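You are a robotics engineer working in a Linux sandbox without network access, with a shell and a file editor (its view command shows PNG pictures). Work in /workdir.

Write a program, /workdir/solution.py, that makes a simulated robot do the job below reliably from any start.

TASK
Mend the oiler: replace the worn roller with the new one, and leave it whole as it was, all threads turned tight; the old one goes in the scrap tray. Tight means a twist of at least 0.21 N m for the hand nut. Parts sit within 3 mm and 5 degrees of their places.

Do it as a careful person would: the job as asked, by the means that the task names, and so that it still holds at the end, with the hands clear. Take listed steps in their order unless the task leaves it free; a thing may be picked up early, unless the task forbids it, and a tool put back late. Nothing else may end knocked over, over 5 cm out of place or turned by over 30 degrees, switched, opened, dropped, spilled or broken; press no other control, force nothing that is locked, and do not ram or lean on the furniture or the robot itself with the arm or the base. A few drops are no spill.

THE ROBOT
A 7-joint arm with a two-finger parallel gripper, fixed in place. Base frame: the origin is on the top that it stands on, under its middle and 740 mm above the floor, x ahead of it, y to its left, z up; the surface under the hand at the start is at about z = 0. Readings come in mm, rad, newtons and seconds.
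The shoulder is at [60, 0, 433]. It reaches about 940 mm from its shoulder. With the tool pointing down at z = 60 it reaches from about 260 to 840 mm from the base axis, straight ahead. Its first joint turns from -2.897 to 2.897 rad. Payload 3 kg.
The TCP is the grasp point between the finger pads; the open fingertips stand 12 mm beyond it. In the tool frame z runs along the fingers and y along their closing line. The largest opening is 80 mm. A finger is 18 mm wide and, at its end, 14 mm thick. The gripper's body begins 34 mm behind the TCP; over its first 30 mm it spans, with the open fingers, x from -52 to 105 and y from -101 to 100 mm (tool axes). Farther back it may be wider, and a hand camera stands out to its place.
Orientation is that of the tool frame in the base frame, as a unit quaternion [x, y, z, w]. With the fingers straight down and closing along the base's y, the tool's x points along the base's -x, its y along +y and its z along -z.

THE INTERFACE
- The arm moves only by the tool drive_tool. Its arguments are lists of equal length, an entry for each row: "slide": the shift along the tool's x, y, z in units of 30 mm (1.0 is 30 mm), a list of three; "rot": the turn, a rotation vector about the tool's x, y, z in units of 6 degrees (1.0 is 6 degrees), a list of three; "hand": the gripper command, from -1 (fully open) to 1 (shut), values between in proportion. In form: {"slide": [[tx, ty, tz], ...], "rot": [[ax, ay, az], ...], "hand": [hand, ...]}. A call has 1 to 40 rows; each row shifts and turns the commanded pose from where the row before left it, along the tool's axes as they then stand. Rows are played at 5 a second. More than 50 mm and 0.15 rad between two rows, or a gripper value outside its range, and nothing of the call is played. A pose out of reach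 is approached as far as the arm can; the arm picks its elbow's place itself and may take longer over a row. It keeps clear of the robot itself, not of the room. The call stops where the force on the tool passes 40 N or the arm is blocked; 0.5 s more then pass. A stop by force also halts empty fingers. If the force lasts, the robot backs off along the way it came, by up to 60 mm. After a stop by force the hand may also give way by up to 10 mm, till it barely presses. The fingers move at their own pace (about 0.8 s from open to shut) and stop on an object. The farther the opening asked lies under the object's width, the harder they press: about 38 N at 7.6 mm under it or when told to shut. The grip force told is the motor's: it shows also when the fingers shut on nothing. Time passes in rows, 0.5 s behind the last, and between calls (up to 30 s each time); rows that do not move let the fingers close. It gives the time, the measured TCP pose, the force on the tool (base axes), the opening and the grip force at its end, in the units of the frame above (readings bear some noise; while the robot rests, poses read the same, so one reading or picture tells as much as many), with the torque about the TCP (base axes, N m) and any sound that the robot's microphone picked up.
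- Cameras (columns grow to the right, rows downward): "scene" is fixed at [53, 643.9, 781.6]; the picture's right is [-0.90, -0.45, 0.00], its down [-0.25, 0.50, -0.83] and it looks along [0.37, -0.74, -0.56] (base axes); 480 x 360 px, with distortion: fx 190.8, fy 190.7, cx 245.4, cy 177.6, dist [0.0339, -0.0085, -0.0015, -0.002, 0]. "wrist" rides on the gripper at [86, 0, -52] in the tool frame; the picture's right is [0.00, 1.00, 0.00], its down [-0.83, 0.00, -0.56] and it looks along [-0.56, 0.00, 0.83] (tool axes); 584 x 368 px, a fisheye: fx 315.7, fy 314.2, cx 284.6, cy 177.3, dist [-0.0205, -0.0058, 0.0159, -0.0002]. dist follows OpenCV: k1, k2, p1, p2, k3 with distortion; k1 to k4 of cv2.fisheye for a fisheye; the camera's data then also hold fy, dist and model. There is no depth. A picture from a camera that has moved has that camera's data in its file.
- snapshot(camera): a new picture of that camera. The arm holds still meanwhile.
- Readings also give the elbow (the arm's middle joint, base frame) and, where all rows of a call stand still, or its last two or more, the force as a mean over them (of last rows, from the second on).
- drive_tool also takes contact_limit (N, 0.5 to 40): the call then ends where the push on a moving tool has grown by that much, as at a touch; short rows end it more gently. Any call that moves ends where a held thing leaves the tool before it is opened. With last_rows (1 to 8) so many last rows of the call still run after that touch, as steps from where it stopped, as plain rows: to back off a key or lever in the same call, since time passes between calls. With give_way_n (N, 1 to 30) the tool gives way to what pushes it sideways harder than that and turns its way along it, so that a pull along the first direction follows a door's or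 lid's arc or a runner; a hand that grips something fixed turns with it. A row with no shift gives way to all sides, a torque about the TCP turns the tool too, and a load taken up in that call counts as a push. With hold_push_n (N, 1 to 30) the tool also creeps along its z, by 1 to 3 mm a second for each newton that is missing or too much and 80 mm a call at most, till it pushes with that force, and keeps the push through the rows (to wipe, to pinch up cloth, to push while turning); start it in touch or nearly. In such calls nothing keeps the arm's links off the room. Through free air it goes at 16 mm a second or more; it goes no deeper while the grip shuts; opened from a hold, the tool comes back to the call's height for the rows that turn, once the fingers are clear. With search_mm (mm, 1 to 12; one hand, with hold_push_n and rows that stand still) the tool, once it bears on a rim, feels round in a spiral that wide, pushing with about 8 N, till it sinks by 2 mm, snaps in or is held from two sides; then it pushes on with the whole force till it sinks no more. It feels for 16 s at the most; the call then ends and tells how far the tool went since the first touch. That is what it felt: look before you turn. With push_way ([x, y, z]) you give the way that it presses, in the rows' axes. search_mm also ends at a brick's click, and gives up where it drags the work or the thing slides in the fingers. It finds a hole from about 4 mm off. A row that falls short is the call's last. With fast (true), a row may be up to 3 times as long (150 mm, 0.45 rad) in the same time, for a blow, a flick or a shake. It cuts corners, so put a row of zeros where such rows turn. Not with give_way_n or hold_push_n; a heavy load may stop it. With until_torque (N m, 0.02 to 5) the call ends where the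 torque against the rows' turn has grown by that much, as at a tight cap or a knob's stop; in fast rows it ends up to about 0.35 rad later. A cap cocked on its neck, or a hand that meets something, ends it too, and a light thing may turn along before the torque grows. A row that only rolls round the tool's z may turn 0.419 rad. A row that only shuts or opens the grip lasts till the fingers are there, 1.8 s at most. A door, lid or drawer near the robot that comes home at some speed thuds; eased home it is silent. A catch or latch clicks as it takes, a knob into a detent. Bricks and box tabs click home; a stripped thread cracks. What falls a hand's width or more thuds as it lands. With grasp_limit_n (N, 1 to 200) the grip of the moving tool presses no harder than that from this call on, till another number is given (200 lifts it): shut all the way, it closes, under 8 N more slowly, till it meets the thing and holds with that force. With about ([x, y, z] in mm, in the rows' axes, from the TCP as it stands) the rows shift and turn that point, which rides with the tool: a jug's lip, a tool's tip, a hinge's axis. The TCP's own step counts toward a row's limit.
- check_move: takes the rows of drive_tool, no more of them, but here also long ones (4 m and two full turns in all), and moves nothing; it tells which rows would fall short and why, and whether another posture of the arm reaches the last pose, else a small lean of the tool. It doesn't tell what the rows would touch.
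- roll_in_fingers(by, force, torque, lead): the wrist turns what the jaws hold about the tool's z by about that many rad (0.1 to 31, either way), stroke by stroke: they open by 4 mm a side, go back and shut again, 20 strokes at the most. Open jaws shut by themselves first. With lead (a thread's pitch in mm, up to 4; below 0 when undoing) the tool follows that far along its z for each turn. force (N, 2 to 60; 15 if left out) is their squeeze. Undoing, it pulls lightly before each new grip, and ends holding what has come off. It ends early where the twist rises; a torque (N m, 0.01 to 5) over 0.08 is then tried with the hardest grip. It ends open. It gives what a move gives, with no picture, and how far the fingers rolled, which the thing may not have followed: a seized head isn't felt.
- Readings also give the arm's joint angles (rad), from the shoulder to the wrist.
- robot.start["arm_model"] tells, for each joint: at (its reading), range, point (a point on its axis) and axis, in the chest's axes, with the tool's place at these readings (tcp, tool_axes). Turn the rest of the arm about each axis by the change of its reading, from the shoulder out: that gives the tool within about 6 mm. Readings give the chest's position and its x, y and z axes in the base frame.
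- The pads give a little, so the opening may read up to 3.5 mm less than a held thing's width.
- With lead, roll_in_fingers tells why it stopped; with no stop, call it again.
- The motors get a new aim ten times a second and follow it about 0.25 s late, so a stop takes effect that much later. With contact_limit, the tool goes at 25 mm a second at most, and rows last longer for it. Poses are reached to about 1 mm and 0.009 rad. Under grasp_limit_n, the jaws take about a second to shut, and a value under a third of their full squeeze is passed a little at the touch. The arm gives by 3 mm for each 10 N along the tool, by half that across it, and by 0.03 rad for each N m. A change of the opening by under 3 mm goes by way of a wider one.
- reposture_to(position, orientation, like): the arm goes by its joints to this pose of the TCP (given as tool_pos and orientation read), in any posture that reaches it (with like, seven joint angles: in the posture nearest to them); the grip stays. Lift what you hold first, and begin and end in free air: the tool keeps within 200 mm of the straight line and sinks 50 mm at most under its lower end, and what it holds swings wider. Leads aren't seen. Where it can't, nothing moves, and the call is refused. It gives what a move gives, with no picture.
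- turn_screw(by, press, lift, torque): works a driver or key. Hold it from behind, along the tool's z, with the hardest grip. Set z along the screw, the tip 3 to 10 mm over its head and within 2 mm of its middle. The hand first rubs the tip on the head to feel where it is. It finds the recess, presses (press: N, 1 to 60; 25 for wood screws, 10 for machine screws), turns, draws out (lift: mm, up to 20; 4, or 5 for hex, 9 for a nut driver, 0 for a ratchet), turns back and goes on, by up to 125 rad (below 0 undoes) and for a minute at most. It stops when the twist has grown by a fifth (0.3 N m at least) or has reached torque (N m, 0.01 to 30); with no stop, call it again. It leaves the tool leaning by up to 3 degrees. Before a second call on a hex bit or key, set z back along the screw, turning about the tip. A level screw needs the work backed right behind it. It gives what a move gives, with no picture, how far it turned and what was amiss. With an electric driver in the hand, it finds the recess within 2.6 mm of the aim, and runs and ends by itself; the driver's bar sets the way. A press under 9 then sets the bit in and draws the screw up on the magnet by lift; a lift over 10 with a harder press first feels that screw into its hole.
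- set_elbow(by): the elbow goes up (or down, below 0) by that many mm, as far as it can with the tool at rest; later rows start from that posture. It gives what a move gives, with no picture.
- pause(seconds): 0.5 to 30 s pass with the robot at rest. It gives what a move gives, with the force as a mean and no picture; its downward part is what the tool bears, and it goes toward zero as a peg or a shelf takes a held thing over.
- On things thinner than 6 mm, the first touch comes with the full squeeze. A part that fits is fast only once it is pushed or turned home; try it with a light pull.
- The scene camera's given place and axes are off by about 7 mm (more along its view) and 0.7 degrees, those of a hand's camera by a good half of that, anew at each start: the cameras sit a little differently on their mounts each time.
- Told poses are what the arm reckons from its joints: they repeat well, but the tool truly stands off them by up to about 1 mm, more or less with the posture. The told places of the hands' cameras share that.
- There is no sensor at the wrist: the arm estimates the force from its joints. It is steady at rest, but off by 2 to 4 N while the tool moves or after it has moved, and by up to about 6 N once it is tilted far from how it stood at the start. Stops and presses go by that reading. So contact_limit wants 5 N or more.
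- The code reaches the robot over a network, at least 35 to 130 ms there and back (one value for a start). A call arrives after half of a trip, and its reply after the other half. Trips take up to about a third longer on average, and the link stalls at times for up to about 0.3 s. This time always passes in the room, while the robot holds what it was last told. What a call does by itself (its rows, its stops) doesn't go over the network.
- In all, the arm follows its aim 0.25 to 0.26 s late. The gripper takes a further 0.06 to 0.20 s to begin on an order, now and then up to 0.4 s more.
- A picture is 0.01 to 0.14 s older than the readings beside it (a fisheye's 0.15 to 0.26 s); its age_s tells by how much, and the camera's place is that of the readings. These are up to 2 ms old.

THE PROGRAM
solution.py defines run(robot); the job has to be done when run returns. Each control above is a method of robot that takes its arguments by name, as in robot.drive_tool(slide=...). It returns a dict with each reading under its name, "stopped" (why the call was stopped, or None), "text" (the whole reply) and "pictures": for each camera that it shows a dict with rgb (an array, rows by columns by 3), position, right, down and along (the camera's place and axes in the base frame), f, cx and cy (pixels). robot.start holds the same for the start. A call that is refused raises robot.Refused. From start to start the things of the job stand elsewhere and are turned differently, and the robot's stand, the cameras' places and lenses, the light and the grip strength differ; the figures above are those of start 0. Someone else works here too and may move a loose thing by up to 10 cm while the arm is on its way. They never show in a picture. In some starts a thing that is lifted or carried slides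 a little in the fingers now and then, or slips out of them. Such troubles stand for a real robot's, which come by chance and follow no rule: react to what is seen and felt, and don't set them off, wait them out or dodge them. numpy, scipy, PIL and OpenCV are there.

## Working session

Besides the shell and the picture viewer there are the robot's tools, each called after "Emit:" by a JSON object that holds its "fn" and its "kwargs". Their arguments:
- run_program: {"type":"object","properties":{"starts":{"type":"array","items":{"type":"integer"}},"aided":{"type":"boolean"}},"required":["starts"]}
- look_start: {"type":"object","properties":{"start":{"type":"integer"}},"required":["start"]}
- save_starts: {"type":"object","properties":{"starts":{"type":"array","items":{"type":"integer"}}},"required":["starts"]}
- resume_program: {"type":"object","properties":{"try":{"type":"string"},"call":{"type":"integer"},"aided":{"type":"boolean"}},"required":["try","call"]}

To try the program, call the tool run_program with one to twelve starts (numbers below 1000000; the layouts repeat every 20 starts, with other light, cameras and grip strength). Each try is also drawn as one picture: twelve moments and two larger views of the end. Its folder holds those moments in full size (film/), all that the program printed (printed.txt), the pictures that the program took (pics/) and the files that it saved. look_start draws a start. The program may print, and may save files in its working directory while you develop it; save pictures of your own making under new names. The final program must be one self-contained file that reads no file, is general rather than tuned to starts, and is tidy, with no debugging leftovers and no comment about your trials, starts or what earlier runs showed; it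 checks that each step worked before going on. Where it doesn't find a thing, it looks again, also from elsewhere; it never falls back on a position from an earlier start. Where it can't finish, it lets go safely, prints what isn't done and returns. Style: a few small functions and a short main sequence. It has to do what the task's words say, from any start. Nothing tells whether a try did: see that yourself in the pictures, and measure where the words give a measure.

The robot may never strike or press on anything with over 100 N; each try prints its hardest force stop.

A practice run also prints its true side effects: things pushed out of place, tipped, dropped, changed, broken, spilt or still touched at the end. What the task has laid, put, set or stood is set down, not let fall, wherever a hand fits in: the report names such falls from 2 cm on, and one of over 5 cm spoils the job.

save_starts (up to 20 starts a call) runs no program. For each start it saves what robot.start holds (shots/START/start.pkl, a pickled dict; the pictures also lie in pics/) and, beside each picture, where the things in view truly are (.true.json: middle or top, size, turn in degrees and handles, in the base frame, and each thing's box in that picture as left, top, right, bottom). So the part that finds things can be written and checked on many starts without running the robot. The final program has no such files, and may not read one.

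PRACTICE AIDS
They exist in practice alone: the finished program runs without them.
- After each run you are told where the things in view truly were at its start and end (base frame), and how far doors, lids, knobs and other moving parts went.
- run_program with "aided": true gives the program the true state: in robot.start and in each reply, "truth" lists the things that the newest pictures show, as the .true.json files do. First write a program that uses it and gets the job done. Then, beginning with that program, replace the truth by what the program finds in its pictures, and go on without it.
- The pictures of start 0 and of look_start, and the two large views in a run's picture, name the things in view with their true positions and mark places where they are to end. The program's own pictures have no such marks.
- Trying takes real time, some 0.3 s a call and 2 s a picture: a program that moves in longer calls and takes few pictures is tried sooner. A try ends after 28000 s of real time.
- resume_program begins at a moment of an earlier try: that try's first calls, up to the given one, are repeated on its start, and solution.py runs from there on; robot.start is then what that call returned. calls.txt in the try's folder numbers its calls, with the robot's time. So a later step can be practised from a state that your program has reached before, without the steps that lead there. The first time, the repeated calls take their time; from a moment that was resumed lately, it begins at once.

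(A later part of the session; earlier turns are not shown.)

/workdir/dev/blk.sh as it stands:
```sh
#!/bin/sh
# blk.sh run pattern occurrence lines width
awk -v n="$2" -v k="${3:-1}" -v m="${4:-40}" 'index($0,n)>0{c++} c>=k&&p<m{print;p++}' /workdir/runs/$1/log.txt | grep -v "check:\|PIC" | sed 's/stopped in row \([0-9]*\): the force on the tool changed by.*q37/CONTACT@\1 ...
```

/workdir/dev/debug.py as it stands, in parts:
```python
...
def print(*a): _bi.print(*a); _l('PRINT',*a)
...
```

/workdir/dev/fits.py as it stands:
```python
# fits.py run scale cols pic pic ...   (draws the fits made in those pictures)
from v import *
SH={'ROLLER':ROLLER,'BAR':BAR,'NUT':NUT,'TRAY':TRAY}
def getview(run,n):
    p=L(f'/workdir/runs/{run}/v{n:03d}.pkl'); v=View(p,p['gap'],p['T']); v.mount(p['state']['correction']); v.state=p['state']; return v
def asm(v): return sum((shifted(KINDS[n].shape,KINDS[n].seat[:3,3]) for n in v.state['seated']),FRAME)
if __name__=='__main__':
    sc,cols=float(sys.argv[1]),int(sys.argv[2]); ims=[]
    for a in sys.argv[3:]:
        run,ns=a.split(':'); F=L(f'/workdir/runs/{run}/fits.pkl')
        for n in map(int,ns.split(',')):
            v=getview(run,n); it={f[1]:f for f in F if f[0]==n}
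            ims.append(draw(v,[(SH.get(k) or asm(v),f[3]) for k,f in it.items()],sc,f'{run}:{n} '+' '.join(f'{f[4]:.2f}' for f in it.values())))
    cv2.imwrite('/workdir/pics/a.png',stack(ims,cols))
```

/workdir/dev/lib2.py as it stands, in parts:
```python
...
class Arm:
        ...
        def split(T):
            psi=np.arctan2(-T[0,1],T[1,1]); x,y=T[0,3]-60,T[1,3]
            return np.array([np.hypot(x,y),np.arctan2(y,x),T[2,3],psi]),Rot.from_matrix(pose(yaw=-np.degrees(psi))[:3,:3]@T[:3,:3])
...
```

```bash
cd /workdir && dev/blk.sh 015_start7 "persist ['worn" 1 400 200 | tail -n +125 | grep -v "drive n[0-9]* \[" | head -60; ls runs/015_start7; ls runs/015_start7/film
```

```text
PRINT The worn roller: the scrap tray is not where it was.
== recover ['worn roller'] real 782
 537.3 #357 drive n14 25 [864.5, 233.1, 175.3] F [0.6, -0.2, -7.2] Tz 0.05 gap 42.8 38.7  
 locate ROLLER [805.98 227.42 276.26 13.85 -26.85 6.6 ] moved [-1.37 -0.18 4.02 0.58 0.65 0.46] q 0.66
 INHAND worn roller [ -1.15 -0.48 5.31 5. -11.28 -2.31] oil [256.22 82.17 275.8 13.87 -26.83 6.54] truth [([805.0, 229.0, 269.0], 17.0, 102)]
 locate ROLLER [806.01 227.27 276.09 13.68 -26.81 9.13] moved [-0.08 -0.17 -0.14 2.46 0.02 -0.15] q 0.66
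 INHAND worn roller [ -1.2 -0.63 5.15 7.47 -11.3 -2.22] oil [256.26 82.02 275.62 13.71 -26.79 9.07] truth [([805.0, 229.0, 269.0], 17.0, 102)]
 locate ROLLER [834.94 191.7 351.15 9.3 -42.13 9.89] moved [ 0.38 -0.6 0.84 -0.81 -0.5 -0.37] q 0.65
 INHAND worn roller [ -1.01 -1.35 5.96 6.69 -11.76 -2.7 ] oil [285.19 46.52 350.72 9.34 -42.12 9.82] truth [([836.0, 195.0, 344.0], 13.0, 101)]
 locate ROLLER [738.94 350.72 272.03 22.46 -42.67 9.5 ] moved [-0.02 -0.27 -0.88 -0.11 -0.04 -0.26] q 0.65
 locate ROLLER [739.29 350.44 271.79 21.99 -42.51 8.74] moved [-0.03 -0.71 -1.14 -1.19 0.07 -0.62] q 0.64
 locate ROLLER [733.23 348.26 282.21 20.03 -51.51 11.77] moved [ 2.41 0.91 4.66 -0.35 0.89 -1.33] q 0.66
 INHAND worn roller [ -0.86 -1.52 5.06 6.61 -11.78 -2.98] oil [189.19 205.47 271.46 22.5 -42.65 9.44] truth [([739.0, 354.0, 265.0], 27.0, 100)]
 locate ROLLER [709.28 251.59 297.85 18.25 -12.46 8.22] moved [ 0.44 0.87 0.47 1.38 -0.92 0.74] q 0.52
 locate ROLLER [710.24 253.38 293.43 18.62 -11.79 6.2 ] moved [ 0.99 1.71 -4.28 -0.57 -0.22 1.02] q 0.68
 INHAND worn roller [ 1.06 0.58 1.31 5.93 -12.05 -2.03] oil [160.49 108.14 292.95 18.63 -11.77 6.15] truth [([706.0, 253.0, 291.0], 21.0, 102)]
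 locate ROLLER [797.65 62.79 296.97 1.91 -27.28 6.97] moved [-0.98 -1.08 4.64 -0.36 0.61 -0.11] q 0.69
 INHAND worn roller [ -0.9 -0.9 5.5 5.59 -11.43 -2.15] oil [247.89 -82.44 296.66 1.94 -27.28 6.91] truth [([797.0, 65.0, 290.0], 5.0, 101)]
 locate ROLLER [797.56 62.9 296.96 1.69 -27.23 7.9 ] moved [-0.08 0.11 0.02 0.83 0.03 -0.21] q 0.68
 INHAND worn roller [ -0.98 -0.79 5.51 6.44 -11.41 -2.27] oil [247.8 -82.34 296.65 1.71 -27.22 7.85] truth [([797.0, 65.0, 289.0], 5.0, 101)]
 locate ROLLER [797.79 62.57 296.81 1.41 -27.33 9.1 ] moved [ 0.12 -0.36 -0.19 1.07 -0.13 -0.23] q 0.67
 INHAND worn roller [ -0.83 -1.14 5.31 7.53 -11.55 -2.4 ] oil [248.03 -82.66 296.5 1.43 -27.32 9.04] truth [([797.0, 65.0, 289.0], 5.0, 101)]
 locate ROLLER [702.97 521.68 347.65 35.14 -41.99 10.96] moved [ 0.15 -0.08 -0.6 1.17 -0.01 -0. ] q 0.65
 locate ROLLER [703.13 521.69 347.5 35.08 -41.96 11.45] moved [ 0.14 -0.2 -0.79 1.61 0.02 -0.05] q 0.59
 locate ROLLER [702.8 521.85 353.09 32.17 -51.08 7.5 ] moved [ 2.47 -0.01 -2.76 -5.13 0.64 -1.48] q 0.63
 locate ROLLER [702.82 521.5 347.87 35.22 -42.02 8.77] moved [ 1.02 0.69 5.41 -0.43 -9.95 1.23] q 0.69
 INHAND worn roller [ -0.57 -1.15 4.75 8.69 -11.58 -2.29] oil [153.23 376.5 346.93 35.18 -41.95 10.91] truth [([702.0, 524.0, 341.0], 39.0, 100)]
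 locate ROLLER [504.28 457.66 383.78 42.36 -27.46 9.46] moved [ 0.35 -0.13 -1.33 -0.84 -0.04 -0.04] q 0.6
 locate ROLLER [505.09 459.04 381.94 39.78 -27.48 10.84] moved [ 0.86 -0.09 -3.71 -0.65 -0.47 -2.29] q 0.6
 locate ROLLER [504.93 458.2 389.73 39.7 -36.27 14.66] moved [ 2.47 -0.28 -2.65 2.23 0.72 -2.01] q 0.49
 locate ROLLER [504.51 457.8 383.27 42.39 -27.45 8.87] moved [ 1.63 0.64 3.89 -0.87 -9.91 1.32] q 0.61
 locate ROLLER [501.79 456.25 394.73 39.8 -36.39 19.53] moved [ 0.85 0.4 -3.81 6.29 12.25 -4.41] q 0.49
 locate ROLLER [499.06 453.77 371.15 43.95 -4.83 17.82] moved [-6.07 0.67 -0.41 8.99 0.87 0.88] q 0.36
 locate ROLLER [498.87 453.99 400.92 41.57 -56.69 14.58] moved [ 1.06 0.8 -4.98 2.02 5.78 -0.11] q 0.25
 locate ROLLER [488.08 442.29 364.51 41.08 -3.2 10.03] moved [-19.67 -0.51 -2.76 1.89 -10.86 -0.12] q 0.37
 locate ROLLER [492. 446.56 405.52 37.6 -73.61 6.52] moved [ -1.17 0.87 -2.32 -10.24 3.77 0.74] q 0.3
 locate ROLLER [490.74 445.14 356.18 42.91 11.68 3.58] moved [-10.46 -0.35 -5.33 -3.8 -10.74 1.18] q 0.38
 INHAND worn roller [ 0.04 -1.1 3.51 7.85 -11.6 -2.42] oil [-45.46 312.52 383.13 42.38 -27.42 9.42] truth [([501.0, 458.0, 378.0], 46.0, 101)]
 locate ROLLER [477.87 258.4 292. 28.89 -11.8 8.59] moved [ 0.82 -0. -3.75 0.55 -0.58 0.37] q 0.61
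 locate ROLLER [478.68 257.36 291.13 28.89 -11.74 7.18] moved [ 0.85 -1.41 -4.45 -0.86 -0.53 0.36] q 0.65
 locate ROLLER [478.5 258.36 302.04 26.63 -20.29 17.96] moved [ 2.11 0.16 -0.2 8.62 0.45 -1.86] q 0.58
 locate ROLLER [478.8 257.26 290.87 28.85 -11.74 2.76] moved [ 2.87 -0.69 1.29 -4.74 -10.5 1.15] q 0.66
 INHAND worn roller [ 1.6 -0.66 0.04 8.35 -12.22 -2.04] oil [-71.88 113.17 291.55 28.9 -11.77 8.54] truth [([473.0, 258.0, 290.0], 31.0, 101)]
 locate ROLLER [597.84 -47.4 298.85 -7.89 -11.33 7.54] moved [-1.05 0.42 5.36 -1.38 0.63 -0.23] q 0.68
 INHAND worn roller [ -0.56 -0.94 5.06 7.01 -11.54 -2.36] oil [ 48.08 -192.62 298.66 -7.88 -11.33 7.48] truth [([596.0, -45.0, 292.0], -5.0, 102)]
 locate ROLLER [ 797.94 -151.82 296.93 -14.91 -27.27 8.21] moved [ 0.14 -0.27 0.11 -0.31 -0.01 -0.08] q 0.67
 INHAND worn roller [ -0.46 -1.22 5.17 6.7 -11.53 -2.48] oil [ 248.17 -297.05 296.82 -14.89 -27.28 8.15] truth [([798.0, -149.0, 290.0], -12.0, 101)]
 locate ROLLER [ 797.96 -151.8 297.38 -14.84 -27.31 8. ] moved [ 0.22 0.08 0.38 -0.17 -0.03 0.07] q 0.69
 INHAND worn roller [ -0.32 -1.2 5.59 6.52 -11.56 -2.43] oil [ 248.19 -297.03 297.27 -14.81 -27.32 7.94] truth [([798.0, -149.0, 290.0], -12.0, 101)]
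!! MISHAP in recover : the scrap tray was not found
!! MISHAP in persist : the scrap tray was not found
== park [] real 885
 locate ROLLER [153.31 404.34 71.43 1.23 -6.26 -2.3 ] moved [ 0.34 0.26 -3.99 -1.61 -0.36 0.58] q 0.65
 INHAND worn roller [ 0.83 -0.53 1.81 4.85 -11.92 -2.03] oil [-396.46 258.92 70.87 1.24 -6.25 -2.35] truth [([149.0, 407.0, 68.0], 2.0, 95)]
 609.6 #397 drive n10 8 [118.8, 404.8, 31.0] F [0.3, -1.5, 6.8] Tz 0.25 gap 46.8 38.9  
 613.3 #399 drive n6 15 [118.0, 405.5, 59.7] F [1.3, 0.3, 1.1] Tz -0.14 gap 57.3 0.1  
 619.7 #401 drive n24 25 [117.7, 404.2, 175.1] F [-0.1, -1.0, 0.6] Tz -0.3 gap 72.5 0.1  
PRINT Stopped: the scrap tray was not found. Not done: scrap worn roller, fit new roller, fit pressure roller, fit oil bar, screw_on second nut, screw_on first nut
calls.txt
film
film.png
fits.pkl
log.txt
pics
printed.txt
relief.pkl
solution.py
v000.pkl
v001.pkl
v002.pkl
v003.pkl
v004.pkl
v005.pkl
v006.pkl
v007.pkl
v008.pkl
v009.pkl
v010.pkl
v011.pkl
v012.pkl
v013.pkl
v014.pkl
v015.pkl
v016.pkl
v017.pkl
v018.pkl
v019.pkl
v020.pkl
v021.pkl
v022.pkl
v023.pkl
v024.pkl
v025.pkl
v026.pkl
v027.pkl
v028.pkl
v029.pkl
v030.pkl
v031.pkl
v032.pkl
v033.pkl
v034.pkl
v035.pkl
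v036.pkl
v037.pkl
v038.pkl
v039.pkl
v040.pkl
v041.pkl
v042.pkl
v043.pkl
v044.pkl
v045.pkl
v046.pkl
v047.pkl
v048.pkl
v049.pkl
v050.pkl
v051.pkl
v052.pkl
v053.pkl
v054.pkl
v055.pkl
v056.pkl
v057.pkl
v058.pkl
v059.pkl
v060.pkl
v061.pkl
v062.pkl
v063.pkl
v064.pkl
v065.pkl
v066.pkl
v067.pkl
v068.pkl
v069.pkl
v070.pkl
v071.pkl
v072.pkl
v073.pkl
v074.pkl
v075.pkl
v076.pkl
v077.pkl
v078.pkl
v079.pkl
v080.pkl
v081.pkl
v082.pkl
v083.pkl
v084.pkl
v085.pkl
v086.pkl
v087.pkl
v088.pkl
v089.pkl
v090.pkl
v091.pkl
v092.pkl
00_0s.png
01_25s.png
02_64s.png
03_91s.png
04_115s.png
05_149s.png
06_203s.png
07_251s.png
08_312s.png
09_391s.png
10_514s.png
11_620s.png
```

```bash
cd /workdir && cat dev/v.py; grep -n "PIC\|TRAY\|==" runs/015_start7/log.txt | sed -n '/worn/,$p' | cut -c1-120 | tr '\n' '|' | sed 's/  */ /g' | cut -c1-3500
```

```text
import sys,pickle,glob,time
for f in('a_base','b_view','c_arm','d_site','e_job'): exec(open(f'/workdir/src/{f}.py').read())
np.set_printoptions(suppress=True,precision=2,linewidth=200)
def L(f):
    p=pickle.load(open(f,'rb'))
    if isinstance(p,dict) and 'rgb' in p and p['rgb'].ndim<3: p['rgb']=cv2.imdecode(p['rgb'],1)
    return p
def stack(ims,cols):
    H=max(i.shape[0] for i in ims);W=max(i.shape[1] for i in ims)
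    ims=[np.pad(i,((0,H-i.shape[0]),(0,W-i.shape[1]),(0,0))) for i in ims]
    while len(ims)%cols: ims.append(np.zeros_like(ims[0]))
    return np.vstack([np.hstack(ims[i:i+cols]) for i in range(0,len(ims),cols)])
def draw(v,items,sc=2,text='',edges=False):
    im=(255*(v.lens['rgb'][...,::-1]/255.)**.75).astype(np.uint8)
    if edges: im[v.edge_distance.min(2)==0]=(0,255,0)
    im[v.blind&(np.indices(v.blind.shape).sum(0)%6==0)]=(255,255,0)
    im=cv2.resize(im,None,fx=sc,fy=sc,interpolation=cv2.INTER_CUBIC)
    for shape,T in items:
        C=inv(v.camera)@T; P,_=outline(shape,C)
        for x,y in (v.pixels(apply(C,P))+.5)*sc-.5:
            if abs(x)+abs(y)<1e4: cv2.circle(im,(int(round(x)),int(round(y))),1,(255,0,255),-1)
    cv2.putText(im,text,(5,20),0,.6,(0,255,255),2)
    return im
191:== persist ['worn roller'] real 456|192:== take ['worn roller'] real 456|199: PIC 17|204:== recover ['worn roller'] real 478|208: PIC 18|209: locate TRAY [846.98 241.42 0.3 1.28 -0.04 -0.09] moved [-1.96 -1.22 0.3 -0.09 -0.04 0.1 ] q 0.74|211: PIC 19|213: PIC 20|215: PIC 21|217: PIC 22|219: PIC 23|221: PIC 24|223: PIC 25|225: PIC 26|228: PIC 27|230: PIC 28|232:== take ['worn roller'] real 533|234: PIC 29|236: PIC 30|238: PIC 31|240: PIC 32|242: PIC 33|244: PIC 34|246: PIC 35|249:== recover ['worn roller'] real 569|253: PIC 36|254: locate TRAY [846.43 241.11 0.11 1.23 -0.12 -0.19] moved [-3.19 -1.35 0.11 -0.19 -0.12 -0.18] q 0.7|256: PIC 37|258: PIC 38|260: PIC 39|262: PIC 40|264: PIC 41|266: PIC 42|268: PIC 43|270: PIC 44|273: PIC 45|275: PIC 46|277:== take ['worn roller'] real 620|279: PIC 47|281: PIC 48|283: PIC 49|285: PIC 50|287: PIC 51|289: PIC 52|291: PIC 53|294:== recover ['worn roller'] real 651|298: PIC 54|299: locate TRAY [846.26 240.93 0.17 1.17 -0.15 -0.25] moved [-3.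 -1.26 0.17 -0.25 -0.15 -0.08] q 0.7|301: PIC 55|303: PIC 56|305: PIC 57|307: PIC 58|309: PIC 59|311: PIC 60|313: PIC 61|315: PIC 62|318: PIC 63|320: PIC 64|322:== take ['worn roller'] real 697|324: PIC 65|326: PIC 66|328: PIC 67|330: PIC 68|332: PIC 69|334: PIC 70|336: PIC 71|339:== recover ['worn roller'] real 728|343: PIC 72|344: locate TRAY [846.4 240.77 0.28 1.22 -0.11 -0.2 ] moved [-3.1 -1.35 0.28 -0.2 -0.11 -0.26] q 0.69|346: PIC 73|348: PIC 74|350:== take ['worn roller'] real 744|353: PIC 75|359: PIC 76|372: PIC 77|375: locate TRAY [846.08 239.23 0.24 2.44 -0.15 -0.15] moved [-0.35 -1.53 -0.05 0.05 -0.04 1.23] q 0.03|377:== recover ['worn roller'] real 782|380: PIC 78|383: PIC 79|387: PIC 80|391: PIC 81|397: PIC 82|402: PIC 83|405: PIC 84|408: PIC 85|412: PIC 86|419: PIC 87|432: PIC 88|439: PIC 89|443: PIC 90|446: PIC 91|451:== park [] real 885|454: PIC 92|
```

```bash
cd /workdir/dev && python3 fits.py 1 3 015_start7:18,19,20,25,28,75,76,77,78 && sed -n 350,376p ../runs/015_start7/log.txt | cut -c1-200
```

```text
== take ['worn roller'] real 744
 511.6 #346 drive n27 [734.4, 203.7, 97.3] F [0.3, -0.3, 0.9] Tz -0.14 gap 60.1 0.0   q37 0.086 -0.908 
 512.8 #347 drive n1 [734.4, 203.6, 97.4] F [0.2, -0.1, 0.9] Tz -0.11 gap 64.0 0.1   q37 0.086 -0.908 
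       PIC 75
       locate ROLLER [732.   233.83  21.04  95.1    0.03   0.11] moved [ 0.41 -0.27  0.17  0.08  0.02  0.02] q 0.56
 514.2 #349 drive n2 [734.7, 203.8, 91.8] F [-0.9, -0.3, 1.9] Tz 0.11 gap 64.0 0.1   q37 0.086 -0.906 
 517.4 #350 drive n13 10 [734.3, 204.0, 26.8] F [0.6, 1.0, 0.1] Tz -0.02 gap 64.0 0.0   q37 0.068 -0.89 
 523.0 #351 drive n1 [734.5, 203.5, 27.3] F [1.4, -1.0, 3.2] Tz 0.06 gap 42.8 39.1   q37 0.068 -0.892 
 525.4 #352 drive n9 20 [734.0, 203.1, 70.4] F [-0.5, 1.7, -4.2] Tz 0.05 gap 42.8 38.5   q37 0.077 -0.902 
       PIC 76
       locate ROLLER [731.28 232.4   66.73  93.2   -8.23   3.1 ] moved [-0.46  0.44  2.47  2.54 -8.67 -1.62] q 0.49
       locate ROLLER [729.99 237.47  67.48  91.52 -11.35  16.41] moved [  4.69   1.28   3.25  15.58 -12.17  -1.81] q 0.55
       locate ROLLER [731.27 237.71  66.41  91.74 -11.37   8.07] moved [ 3.65 -0.02 -3.78  7.04 -1.99 -3.08] q 0.62
       locate ROLLER [730.32 239.07  61.73  94.39 -11.32  -8.88] moved [  7.21   0.77   3.93  -9.21 -21.62  -2.38] q 0.5
       locate ROLLER [730.16 237.37  81.9   94.71 -20.35  -1.82] moved [ 6.36  1.23  3.93 -2.35  1.26 -0.18] q 0.44
       locate ROLLER [730.05 239.8   42.13  93.89  29.18   3.49] moved [14.98  0.83 -6.15  3.6   6.74 -1.47] q 0.37
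       locate ROLLER [731.15 236.96  83.18  94.02 -20.66  -7.22] moved [ 5.31  0.29 -2.84 -8.05 13.97  0.13] q 0.32
       locate ROLLER [731.86 223.67  40.71  95.26  47.16   3.07] moved [ 4.14  0.43 -6.29  2.6  11.76 -0.47] q 0.35
       locate ROLLER [731.31 228.35  92.69  92.78 -54.39  -1.37] moved [ 3.51  0.97  1.04 -3.43 -4.77 -1.15] q 0.28
       locate ROLLER [733.04 217.14  54.08  95.46  55.66   4.11] moved [-8.38 -0.06  6.38  3.53  5.26 -0.32] q 0.61
       INHAND worn roller [  0.73  -0.36   2.66   7.29 -11.83  -2.44] oil [181.49  92.27  65.95  91.74 -11.31   8.07] truth [([730.0, 233.0, 63.0], 94.0, 102)]
 532.8 #355 drive n17 [864.2, 233.1, 106.1] F [-0.7, -0.6, -7.4] Tz 0.22 gap 42.8 39.6   q37 0.29 -2.189 
       PIC 77
       locate ROLLER [ 831.03  231.85   93.89 -178.65    0.35   -2.4 ] moved [ 0.08  0.15 -1.05 -2.85 -0.15 -0.11] q 0.66
       INHAND worn roller [  1.04  -0.09   1.68   4.45 -11.9   -2.85] oil [ 281.26   86.43   93.43 -178.65    0.34   -2.35] truth [([836.0, 231.0, 92.0], -177.0, 95)]
       locate TRAY [846.08 239.23   0.24   2.44  -0.15  -0.15] moved [-0.35 -1.53 -0.05  0.05 -0.04  1.23] q 0.03
PRINT The worn roller: the scrap tray is not where it was.
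```

View /workdir/pics/a.png

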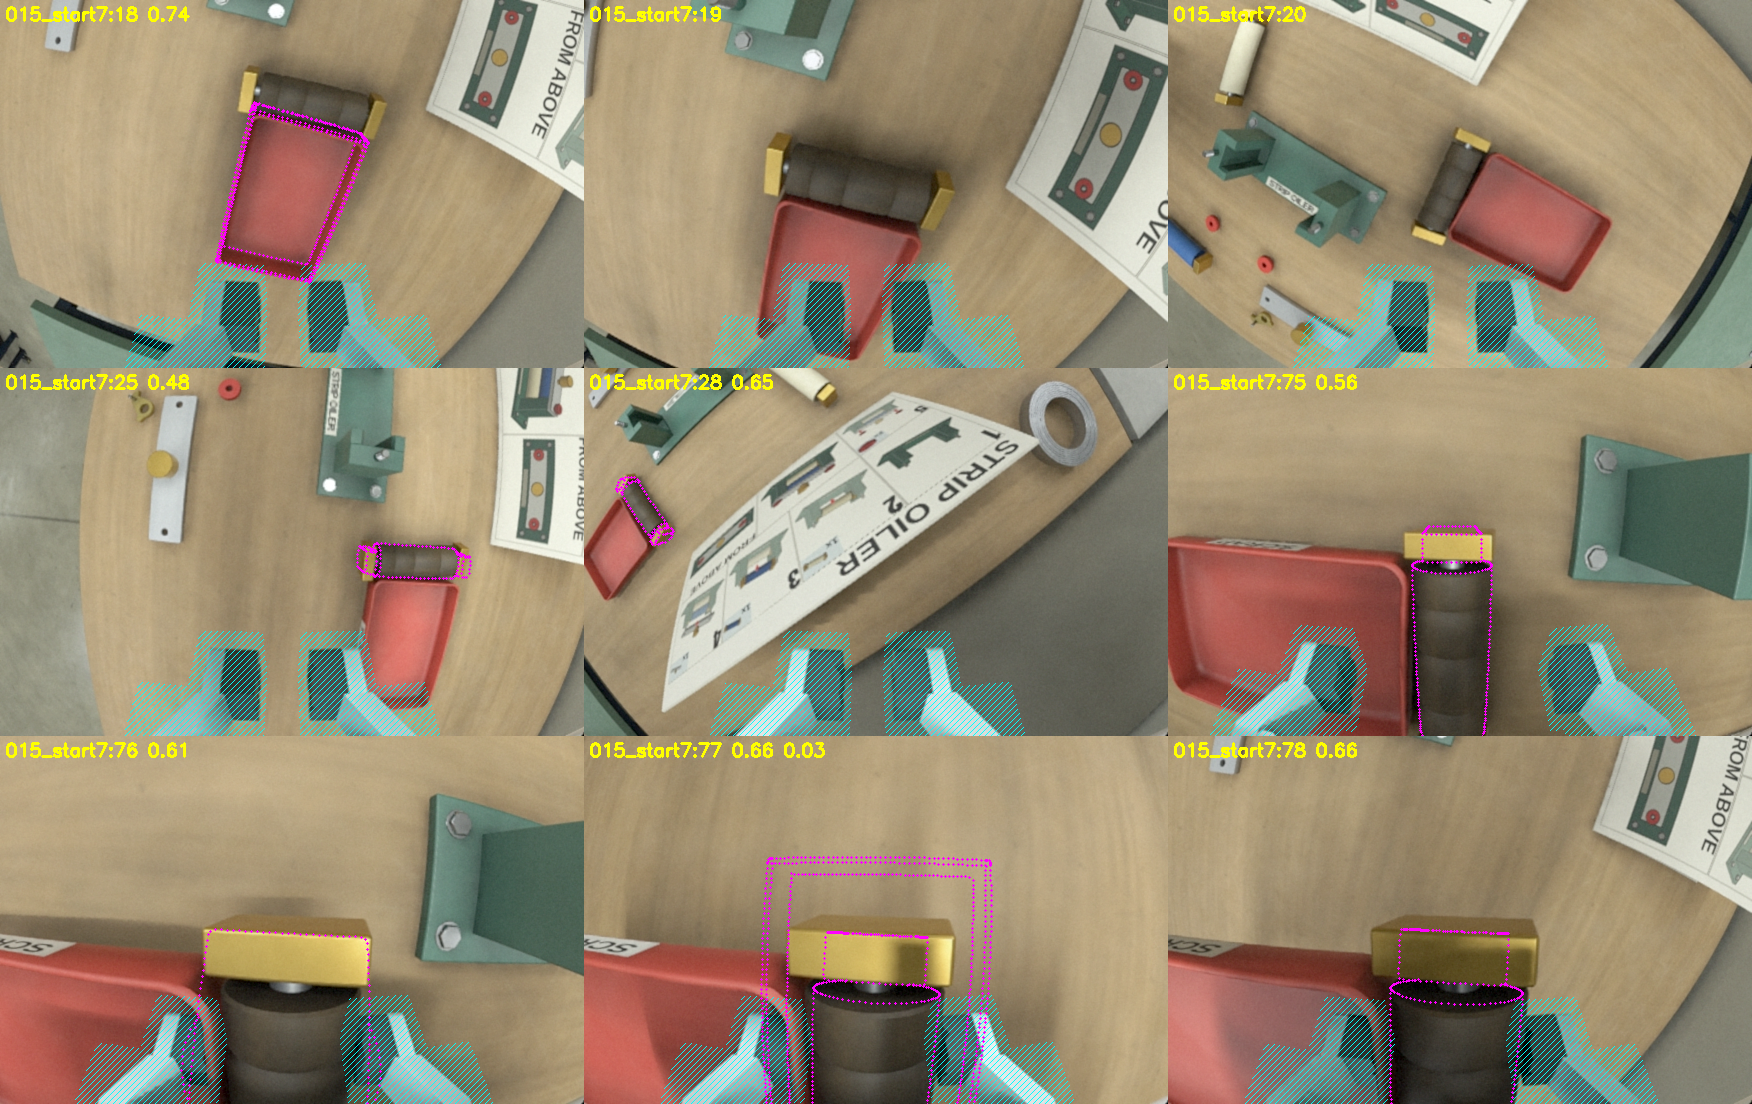

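```bash
cd /workdir && dev/blk.sh 015_start19 "persist ['pressure" 2 75 170 | grep -v "moved.*q 0.[0-5]"; echo; grep -n "force on the tool passed\|passes 40\|over 40\|blocked" runs/015_start{9,11}/log.txt | cut -c1-220 | head; grep -h -o "stopped in row [0-9]*: [a-z ]*" runs/015*/log.txt | sed 's/row [0-9]*//' | sort | uniq -c
```

```text
== persist ['pressure roller'] real 605
== take ['pressure roller'] real 605
 413.0 #229 drive n19 [645.0, 45.0, 97.8] F [-0.6, 0.5, 0.5] Tz 0.0 gap 57.7 0.0  
 414.1 #230 drive n1 [645.0, 45.0, 97.9] F [-0.6, 0.2, 0.9] Tz 0.02 gap 63.6 0.1  
 locate ROLLER [650.54 45. 20.15 0.38 0.13 -0.01] moved [ 0.07 0.12 -0.85 -0. 0.11 0.2 ] q 0.86
 415.7 #232 drive n2 [645.4, 45.1, 92.4] F [-1.0, -0.1, -0.5] Tz 0.03 gap 63.6 0.0  
 418.9 #233 drive n13 10 [645.0, 44.9, 27.0] F [-1.2, -0.8, 0.5] Tz -0.27 gap 63.6 0.0  
 420.6 #234 drive n1 [645.7, 45.3, 27.5] F [-2.0, -0.6, 0.2] Tz -0.19 gap 39.6 45.2  
 423.0 #235 drive n9 20 [645.5, 45.2, 71.8] F [-0.5, -1.7, -5.3] Tz -0.25 gap 39.6 45.0  
 locate ROLLER [650.21 45.12 64.94 0.39 -0.03 -0.39] moved [-0.83 -0.19 -0.86 -0.4 -0.03 -0.1 ] q 0.83
 INHAND pressure roller [-0.27 -0.14 -0.34 -0.64 -0.18 0.06] oil [ 99.71 -199.77 65.36 0.21 -0.05 -0.38] truth [([650.0, 45.0, 65.0], 0.0, 0)]
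== enter [] real 624
== line_up [] real 624
 427.9 #238 drive n17 [545.6, 244.5, 143.1] F [-0.8, -1.5, -4.6] Tz -0.16 gap 39.6 44.7  
 locate ROLLER [549.56 244.21 136.3 0.28 0.2 -0.18] moved [-0.76 -0.24 0.05 -0.23 0.23 0.15] q 0.84
 INHAND pressure roller [-1.03 -0.37 -0.29 -0.88 0.05 0.21] oil [ -0.33 -0.37 136.71 0.1 0.18 -0.17] truth [([550.0, 244.0, 137.0], 0.0, 0)]
== hang_in [] real 635
 430.3 #241 drive n2 [544.9, 245.1, 140.3] F [-1.7, -1.2, -4.1] Tz -0.14 gap 39.6 45.0  
 432.1 #242 drive n6 8 [545.4, 245.0, 129.0] F [-1.8, 0.3, -4.3] Tz -0.11 gap 39.6 45.1  
 434.7 #243 drive n14 5 [543.2, 244.3, 130.0] F [0.3, -0.4, -4.4] Tz -0.2 gap 39.6 44.7 CONTACT@10  
 436.3 #244 drive n5 10 [545.4, 245.1, 124.4] F [-0.8, -0.3, -4.2] Tz -0.2 gap 39.6 44.7  
 437.4 #245 drive n2 10 [546.3, 244.8, 120.2] F [-0.8, 0.1, -4.1] Tz -0.22 gap 39.6 44.7  
 locate ROLLER [550.55 244.83 113.55 0.11 0.37 -0.03] moved [ 0.32 0.33 0.18 0.28 -0.06 -0.07] q 0.77
 INHAND pressure roller [-0.71 -0.04 -0.12 -0.6 -0.01 0.15] oil [ 0.67 0.24 113.97 -0.08 0.35 -0.02] truth [([550.0, 245.0, 114.0], 0.0, 0)]
 HEIGHT 35.4 part [ 0.67 0.24 34.97 -0.08 0.35 -0.02]
 440.6 #247 drive n8 10 [545.9, 245.1, 85.1] F [-1.1, -1.0, -2.4] Tz -0.21 gap 39.6 45.2 CONTACT@8  
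 locate ROLLER [554.5 244.97 88.94 0.33 -13.67 -4.37] moved [ 4.28 -0.18 10.51 -4.18 -14.04 -0.34] q 0.62
 locate ROLLER [554.5 245. 88.93 0.36 -13.67 -4.34] moved [ 4.82 -0.13 8.95 -4.12 -4.04 0.15] q 0.62
 INHAND pressure roller [ 3.57 -0.1 10.4 -4.76 -14.05 -0.12] oil [ 4.63 0.38 89.36 0.14 -13.69 -4.36] truth [([550.0, 245.0, 79.0], 0.0, 0)]
 HEIGHT 28.5 part [ 4.63 0.38 10.36 0.14 -13.69 -4.36]
PRINT The pressure roller: it stuck on the way down.
== recover ['pressure roller'] real 653
 448.3 #249 drive n18 25 [545.6, 244.6, 174.7] F [-0.5, -0.9, -4.3] Tz -0.29 gap 39.6 45.1  
== park [] real 660
 454.6 #251 drive n27 [280.5, 423.2, 75.0] F [0.6, -0.8, -5.0] Tz -0.33 gap 39.6 44.8  
 locate ROLLER [291.79 423.31 76.47 0.4 -1.52 2.55] moved [ 2.04 0.37 -0.24 2.3 -1.36 0.13] q 0.63
 locate ROLLER [283.32 424.01 67.63 1.39 13.06 4.23] moved [-6.46 1.07 -9.06 3.83 13.25 0.56] q 0.82
 INHAND pressure roller [-0.49 0.17 -0.01 -0.98 -0.79 0.36] oil [-265.97 180.29 67.99 1.2 13.04 4.24] truth [([283.0, 424.0, 68.0], 1.0, 14)]
 456.9 #253 drive n3 [285.3, 424.0, 69.6] F [-1.0, 0.1, -4.7] Tz -0.33 gap 39.6 44.8  
 459.3 #254 drive n9 8 [285.2, 424.6, 27.3] F [-0.4, -1.8, 0.4] Tz -0.36 gap 39.6 45.3  
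 460.9 #255 drive n1 [285.1, 424.9, 27.4] F [-0.9, -0.7, 0.1] Tz -0.19 gap 57.7 0.0  
 462.7 #256 drive n6 15 [284.8, 423.7, 56.0] F [-0.7, 0.2, 0.4] Tz -0.19 gap 57.7 0.1  
== take ['pressure roller'] real 676
 464.4 #259 drive n4 [284.9, 424.3, 97.6] F [-1.0, -0.2, 0.3] Tz -0.18 gap 57.7 0.0  
 465.5 #260 drive n1 [284.8, 424.3, 97.5] F [-0.5, 0.1, 0.0] Tz -0.17 gap 63.6 0.0  
 locate ROLLER [289.49 424.48 19.53 -0.1 0.15 -0.02] moved [ 0.23 0.75 -1.47 -0.01 0.13 -0.29] q 0.85
 467.0 #262 drive n2 [284.7, 424.4, 92.5] F [-0.1, 0.1, 0.8] Tz -0.04 gap 63.6 0.2  
 470.4 #263 drive n14 10 [284.7, 424.6, 27.0] F [-0.9, -0.7, 1.3] Tz -0.23 gap 63.6 0.1  
 472.1 #264 drive n1 [284.7, 424.6, 27.2] F [-1.4, -0.3, 3.7] Tz 0.02 gap 39.6 44.6  
 474.6 #265 drive n9 20 [284.1, 424.5, 72.0] F [0.0, -0.7, -5.7] Tz -0.07 gap 39.6 44.5  
 locate ROLLER [289.04 424.62 65.28 -0.01 -0.16 -0.39] moved [ 0.15 0.23 -0.73 -0.51 -0.16 0.1 ] q 0.85
 INHAND pressure roller [-0.04 0.14 -0.21 -0.38 -0.31 0.22] oil [-260.24 180.89 65.63 -0.19 -0.18 -0.38] truth [([288.0, 424.0, 66.0], 0.0, 0)]
== enter [] real 691
== line_up [] real 691
 481.6 #268 drive n28 [544.2, 244.4, 144.0] F [-0.9, -0.9, -4.6] Tz -0.14 gap 39.6 44.8  
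 locate ROLLER [548.69 244.27 137.23 0.01 0.35 0.04] moved [-0.45 -0.33 -0.05 -0.04 0.51 -0.18] q 0.82
 INHAND pressure roller [-0.5 -0.19 -0.26 -0.41 0.2 0.04] oil [ -1.2 -0.31 137.65 -0.17 0.33 0.05] truth [([548.0, 244.0, 138.0], 0.0, 1)]

runs/015_start9/log.txt:459: 543.2 #307 drive n17 10 [245.4, 364.9, 43.3] F [0.0, 1.6, -3.5] Tz 0.07 gap 39.6 44.7 stopped in row 17: the force on the tool passed its limit at 40 N (the readings are from a  q37 -0.239 -0
runs/015_start11/log.txt:333: 426.7 #257 drive n8 10 [382.1, 35.3, 85.1] F [1.9, -1.6, -4.7] Tz -0.16 gap 39.7 37.6 stopped in row 8: the force on the tool passed its limit at 40 N (the readings are from af  q37 -0.237 -
runs/015_start11/log.txt:382: 471.5 #287 drive n8 10 [381.8, 35.7, 84.9] F [0.5, -2.0, -5.9] Tz -0.17 gap 39.7 38.4 stopped in row 8: the force on the tool passed its limit at 40 N (the readings are from af  q37 -0.232 -
runs/015_start11/log.txt:451: 532.0 #324 drive n8 8 [566.0, 108.8, 28.0] F [0.1, 0.1, -2.7] Tz -0.03 gap 39.7 38.1 stopped in row 8: the force on the tool passed its limit at 40 N (the readings are from af  q37 -0.29 -0.
runs/015_start11/log.txt:543: 609.7 #377 drive n8 10 [381.5, 35.6, 85.4] F [-0.6, -1.0, -4.2] Tz -0.15 gap 39.7 38.0 stopped in row 8: the force on the tool passed its limit at 40 N (the readings are from af  q37 -0.218 
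    158 stopped in : the force on the tool changed by as much as was asked
      6 stopped in : the force on the tool passed its limit at 
      4 stopped in : the held thing left the tool
```

```bash
cd /workdir && cat > dev/g1.py <<'E'
import glob,re,sys
for f in sorted(glob.glob(f'/workdir/runs/{sys.argv[1]}_start*/log.txt')):
    L=open(f).read().split('\n'); out=[]
    for i,l in enumerate(L):
        if l.startswith('== hang_in'):
            qs=[];c=''
            for m in L[i+1:i+30]:
                if 'drive' in m: c+='C' if 'stopped' in m else '.'
                if 'locate' in m: qs.append(m.split()[-1])
                if 'HEIGHT' in m: out.append(f"{c} q{'/'.join(qs[:3])} h{m.split()[1]}"); break
                if 'MISHAP' in m: out.append(f"{c} q{'/'.join(qs[:3])} MISHAP"); break
    print(f.split('/')[3][4:],' | '.join(out))
E
python3 dev/g1.py 015; grep -h "locate oiler" runs/015_start1/log.txt | tail -3; dev/blk.sh 015_start1 "persist ['new" 1 50 170 | grep -v "moved.*q 0.[0-4]" | tail -32
```

```text
start0 ..C.. q0.74 h78.3 | ..C.. q0.68 h77.5 | ..C.. q0.7 h82.2 | ..C.. q0.69 h80.8 | ..C.. q0.72 h81.8 | .C q0.37/0.42/0.34 h123.3
start1 ..C.. q0.72 h79.7 | ..C.. q0.7 h80.9
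start11 ..C.. q0.77 h78.2 | ..C.. q0.75 h34.4 | ..C.. q0.75 h35.0 | ..C.. q0.75 h34.9 | ..C.. q0.78 h36.3 | ..C.. q0.77 h38.4 | ..C.. q0.75 h35.1
start13 ..C.. q0.72 h79.4 | ..C.. q0.66 h77.7 | ..C.. q0.66 h77.2
start14 ..C.. q0.76 h77.6
start19 ..C.. q0.74 h81.5 | ..C.. q0.77 h35.4 | ..C.. q0.74 h34.6 | ..C.. q0.73 h34.8 | ..C.. q0.76 h36.3 | ..C.. q0.77 h35.5
start3 ..C.C q0.75 h84.7 | ..C.. q0.73 h81.6 | ..C.. q0.71 h81.2 | ..C.. q0.72 h81.4 | ..C.. q0.69 h78.8
start4 ..C.. q0.77 h77.6 | ..C.. q0.71 h76.3 | ..C.. q0.75 h36.2 | ..C.. q0.8 h35.8
start5 ..C.. q0.7 h77.5 | ..C.. q0.72 h77.6 | ..C.. q0.73 h77.0 | ..C.. q0.7 h78.1
start7 
start8 ..C.. q0.75 h80.8 | ..C.. q0.73 h80.2 | .C q0.46/0.5/0.39 h120.9 | ..C.. q0.78 h78.5
start9 ..C.. q0.78 h79.2 | ..C.. q0.74 h78.7 | .C q0.25/0.41/0.39 h118.7 | ..C.. q0.74 h77.0 | ..C.. q0.77 h78.5 | .C q0.41/0.5/0.34 h130.7
       locate oiler [543.95 144.08   1.13  -0.44  -0.02  -0.05] moved [ 0.38 -0.06  1.13 -0.05 -0.02  0.37] q 0.8
       locate oiler [550.89 144.64  -0.07   0.01  -0.04  -0.  ] moved [ 0.66 -0.23  0.05  0.02 -0.01 -0.02] q 0.68
       locate oiler [549.76 144.78  -0.25   0.07  -0.07  -0.02] moved [-0.47 -0.09 -0.13  0.01 -0.05  0.04] q 0.67
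 314.7 #180 drive n18 [351.6, 121.4, 98.1] F [1.3, 1.3, 1.5] Tz 0.05 gap 57.7 0.0  
 315.7 #181 drive n1 [351.3, 121.4, 98.0] F [1.2, 1.2, 1.3] Tz 0.07 gap 63.7 0.1  
 locate ROLLER [326.31 144.28 21.01 136.47 -0.11 0.05] moved [ 0.96 0.08 0.2 0.01 -0.08 -0.18] q 0.88
 317.1 #183 drive n2 [351.6, 121.5, 92.4] F [0.6, 1.5, 1.0] Tz 0.11 gap 63.7 0.1  
 320.4 #184 drive n14 10 [350.8, 121.8, 27.3] F [1.0, 2.7, -0.2] Tz 0.02 gap 63.7 0.2  
 322.1 #185 drive n1 [350.4, 122.1, 27.6] F [-0.1, 2.5, 0.3] Tz 0.01 gap 39.8 35.8  
 324.5 #186 drive n9 20 [351.0, 121.6, 72.1] F [-1.5, 0.9, -5.9] Tz 0.15 gap 39.5 35.8  
 locate ROLLER [325.92 144.48 64.6 136.62 0.4 0.24] moved [ 0.73 0.18 -0.88 0.34 0.2 0.23] q 0.82
 INHAND new roller [-0.03 0.66 -0.88 0.36 0.2 0.09] oil [-224.29 -0.3 64.82 136.6 0.36 0.24] truth [([327.0, 144.0, 66.0], -43.0, 0)]
== enter [] real 510
== line_up [] real 510
 330.8 #189 drive n25 [516.1, 143.7, 143.7] F [1.5, 0.9, -5.4] Tz 0.22 gap 39.5 35.8  
 locate ROLLER [549.93 143.9 135.85 0.2 0.76 0.36] moved [-0.11 -0.4 -0.33 0.14 0.33 0.2 ] q 0.79
 INHAND new roller [-0.14 0.27 -1.21 0.5 0.53 0.29] oil [ -0.24 -1.03 135.96 0.17 0.79 0.39] truth [([549.0, 143.0, 137.0], 180.0, 0)]
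 locate oiler [550.89 144.64 -0.07 0.01 -0.04 -0. ] moved [ 0.66 -0.23 0.05 0.02 -0.01 -0.02] q 0.68
== hang_in [] real 524
 333.0 #192 drive n3 [517.2, 144.2, 139.4] F [0.1, 0.5, -6.2] Tz 0.17 gap 39.5 35.8  
 334.8 #193 drive n6 8 [516.8, 144.4, 127.5] F [0.0, 0.8, -6.8] Tz 0.19 gap 39.5 35.3  
 337.5 #194 drive n13 5 [514.1, 144.7, 128.1] F [2.7, 1.3, -6.5] Tz 0.16 gap 39.5 36.0 CONTACT@10  
 339.0 #195 drive n5 10 [516.7, 144.9, 124.7] F [0.3, 0.3, -6.0] Tz 0.17 gap 39.5 36.3  
 340.0 #196 drive n2 10 [516.4, 144.9, 121.0] F [1.2, 1.7, -5.8] Tz 0.3 gap 39.5 36.0  
 locate ROLLER [550.03 144.95 115.4 -0.1 -0.93 -0.52] moved [-0.31 -0.02 1.76 -0.38 -0.86 -0.19] q 0.72
 INHAND new roller [-0.43 0.23 0.55 0.12 -0.33 0.1 ] oil [ -0.15 0.03 115.52 -0.13 -0.9 -0.49] truth [([550.0, 145.0, 115.0], 180.0, 1)]
 HEIGHT 79.7 part [-0.15 0.03 78.52 -0.13 -0.9 -0.49]
 344.9 #198 drive n17 10 [516.3, 145.0, 43.7] F [1.7, 2.4, -3.4] Tz 0.42 gap 39.8 36.2 CONTACT@17  
PRINT The new roller: it cannot be made out between the fingers.
== recover ['new roller'] real 549
 354.2 #200 drive n27 25 [517.0, 144.9, 174.3] F [-0.3, -0.8, -7.0] Tz 0.07 gap 39.5 36.0  
== enter [] real 560
== line_up [] real 560
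 355.9 #202 drive n5 [516.5, 144.0, 142.8] F [0.8, -0.2, -5.4] Tz 0.13 gap 39.5 35.7  
 locate ROLLER [550.32 144.18 134.39 0.12 1.74 0.4 ] moved [ 0.24 0.08 -2.46 0.44 2.06 0.21] q 0.77
```

```bash
cd /workdir && dev/blk.sh 015_start4 "== park" 1 28 190; echo; dev/blk.sh 015_start0 "persist ['new" 1 30 150
```

```text
== park [] real 229
 138.6 #76 drive n28 [359.3, 384.8, 69.6] F [0.4, 1.0, 2.1] Tz 0.12 gap 26.6 42.0  
 locate NUT [361.09 385.47 64.65 0.23 -1. -0.03] moved [ 0.75 0.56 -0.31 0.06 -1.1 -0. ] q 0.91
 INHAND first nut [ 1.78 0.66 -0.95 -0.03 -0.89 0. ] oil [-139.07 140.81 64.43 0.32 -0.98 -0.09] truth [([360.0, 386.0, 62.0], -19.0, 0), ([580.0, 245.0, 122.0], 0.0, 0)]
 140.2 #78 drive n2 [358.3, 384.9, 65.7] F [0.4, 1.2, 0.9] Tz 0.02 gap 26.6 41.8  
 142.7 #79 drive n11 8 [358.4, 383.8, 28.6] F [-0.1, 1.3, 0.3] Tz 0.09 gap 0.0 32.1 stopped in row 10: the held thing left the tool; the commanded pose is now the measured on  
!! MISHAP in park : something lies in the way
PRINT The first nut: something lies in the way.
== recover ['first nut'] real 248
 143.7 #80 drive n1 [358.5, 383.8, 28.6] F [-0.4, 1.2, -0.1] Tz 0.14 gap 15.0 0.0  
 150.4 #81 drive n30 25 [358.6, 384.1, 175.4] F [1.6, 1.0, -1.0] Tz -0.09 gap 15.0 0.0  
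 153.8 #83 drive n13 [368.7, 394.0, 173.5] F [-0.6, 0.6, 2.0] Tz -0.1 gap 15.0 0.1  
 locate NUT [353.71 384.78 10.53 52.35 -0.03 -0.01] moved [-1.38 0.06 0.03 -0.01 -0.03 -0. ] q 0.87
== persist ['second nut'] real 260
== unscrew ['second nut'] real 260
== straddle ['second nut'] real 260
 157.1 #85 drive n10 [580.2, 243.8, 159.7] F [-0.3, 0.7, 0.7] Tz 0.12 gap 15.0 0.1  
 158.3 #86 drive n1 [580.1, 243.9, 159.7] F [-0.1, 1.0, 0.7] Tz 0.13 gap 39.1 0.0  
 159.4 #87 drive n2 [580.1, 244.4, 151.2] F [-0.1, -0.8, 1.4] Tz 0.13 gap 39.1 0.1  
 161.1 #88 drive n5 10 [579.5, 244.4, 129.4] F [0.5, 0.2, 2.6] Tz 0.14 gap 39.1 0.1  
 161.9 #89 drive n1 [579.8, 244.6, 129.6] F [0.4, 0.3, 2.5] Tz 0.05 gap 39.1 0.1  
 164.1 #90 drive n7 [579.9, 244.9, 129.5] F [0.8, 0.5, 0.5] Tz -0.12 gap 39.1 0.1  
 165.3 #91 drive n1 [579.9, 244.8, 129.4] F [3.3, 0.7, 1.3] Tz -0.17 gap 26.6 41.7  
 168.2 #92 drive n11 [581.5, 243.4, 129.9] F [3.7, -1.3, -2.2] Tz -0.02 gap 26.5 41.8  
 169.7 #93 drive n1 [581.5, 243.4, 129.8] F [-0.6, -0.5, -0.6] Tz -0.08 gap 39.5 0.0  
 172.5 #94 drive n11 [580.0, 243.7, 129.7] F [0.3, -0.7, 0.5] Tz -0.06 gap 39.5 0.1  

== persist ['new roller'] real 464
== take ['new roller'] real 464
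 317.3 #183 drive n17 [721.9, -112.0, 360.4] F [-0.4, -0.2, 1.3] Tz 0.11 gap 57.7 0.0  
 320.2 #186 drive n10 [585.1, -190.6, 284.3] F [0.9, 2.6, 1.9] Tz 0.14 gap 57.7 0.0  
 323.0 #189 drive n9 [464.0, -205.9, 284.2] F [2.4, 1.6, -0.5] Tz 0.08 gap 57.7 0.1  
 325.7 #192 drive n9 [367.8, -129.4, 283.5] F [0.5, 1.9, 0.5] Tz 0.07 gap 57.7 0.0  
 328.5 #195 drive n9 [354.1, -7.9, 284.5] F [1.2, 1.3, 1.3] Tz 0.05 gap 57.7 0.1  
 331.2 #198 drive n9 [429.6, 87.9, 283.7] F [0.3, 1.7, 1.2] Tz 0.11 gap 57.7 0.0  
 334.4 #201 drive n11 [530.6, 31.3, 317.0] F [1.2, 0.4, 1.4] Tz 0.11 gap 57.7 0.1  
!! MISHAP in take : there is no room for the hand
PRINT The new roller: there is no room for the hand.
== recover ['new roller'] real 501
 335.7 #203 drive n1 [530.5, 31.3, 317.0] F [1.0, 0.3, 2.1] Tz 0.1 gap 72.5 0.0  
 336.6 #204 drive n2 25 [530.4, 31.7, 326.8] F [0.6, 1.0, 1.6] Tz -0.01 gap 72.5 0.1  
 341.4 #206 drive n21 [526.7, -55.2, 169.2] F [0.3, 1.8, -0.5] Tz 0.13 gap 72.5 0.1  
 locate ROLLER [508.57 -51.52 20.63 157.39 -0.1 -0.09] moved [ 1.14 -0.03 -0.37 -0.09 -0.1 -0.21] q 0.85
 344.9 #208 drive n11 [487.2, -50.2, 420.1] F [1.2, 1.3, 0.1] Tz 0.06 gap 72.5 0.1  
 349.2 #209 repos n0 [487.2, -50.2, 420.1] [0.058, 0.998, -0.001, 0.001] [np.float64(-0.11713766886644618), 0, 0, 2, 0, 1.1, 0] [486.9, -49.8, 420.5] 
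== take ['new roller'] real 515
 353.6 #213 drive n16 [479.6, -39.8, 100.3] F [1.2, 3.0, -0.3] Tz 0.11 gap 72.5 0.1  
 354.6 #214 drive n1 [479.6, -39.7, 100.3] F [1.4, 3.1, -0.2] Tz 0.15 gap 63.6 0.0  
```

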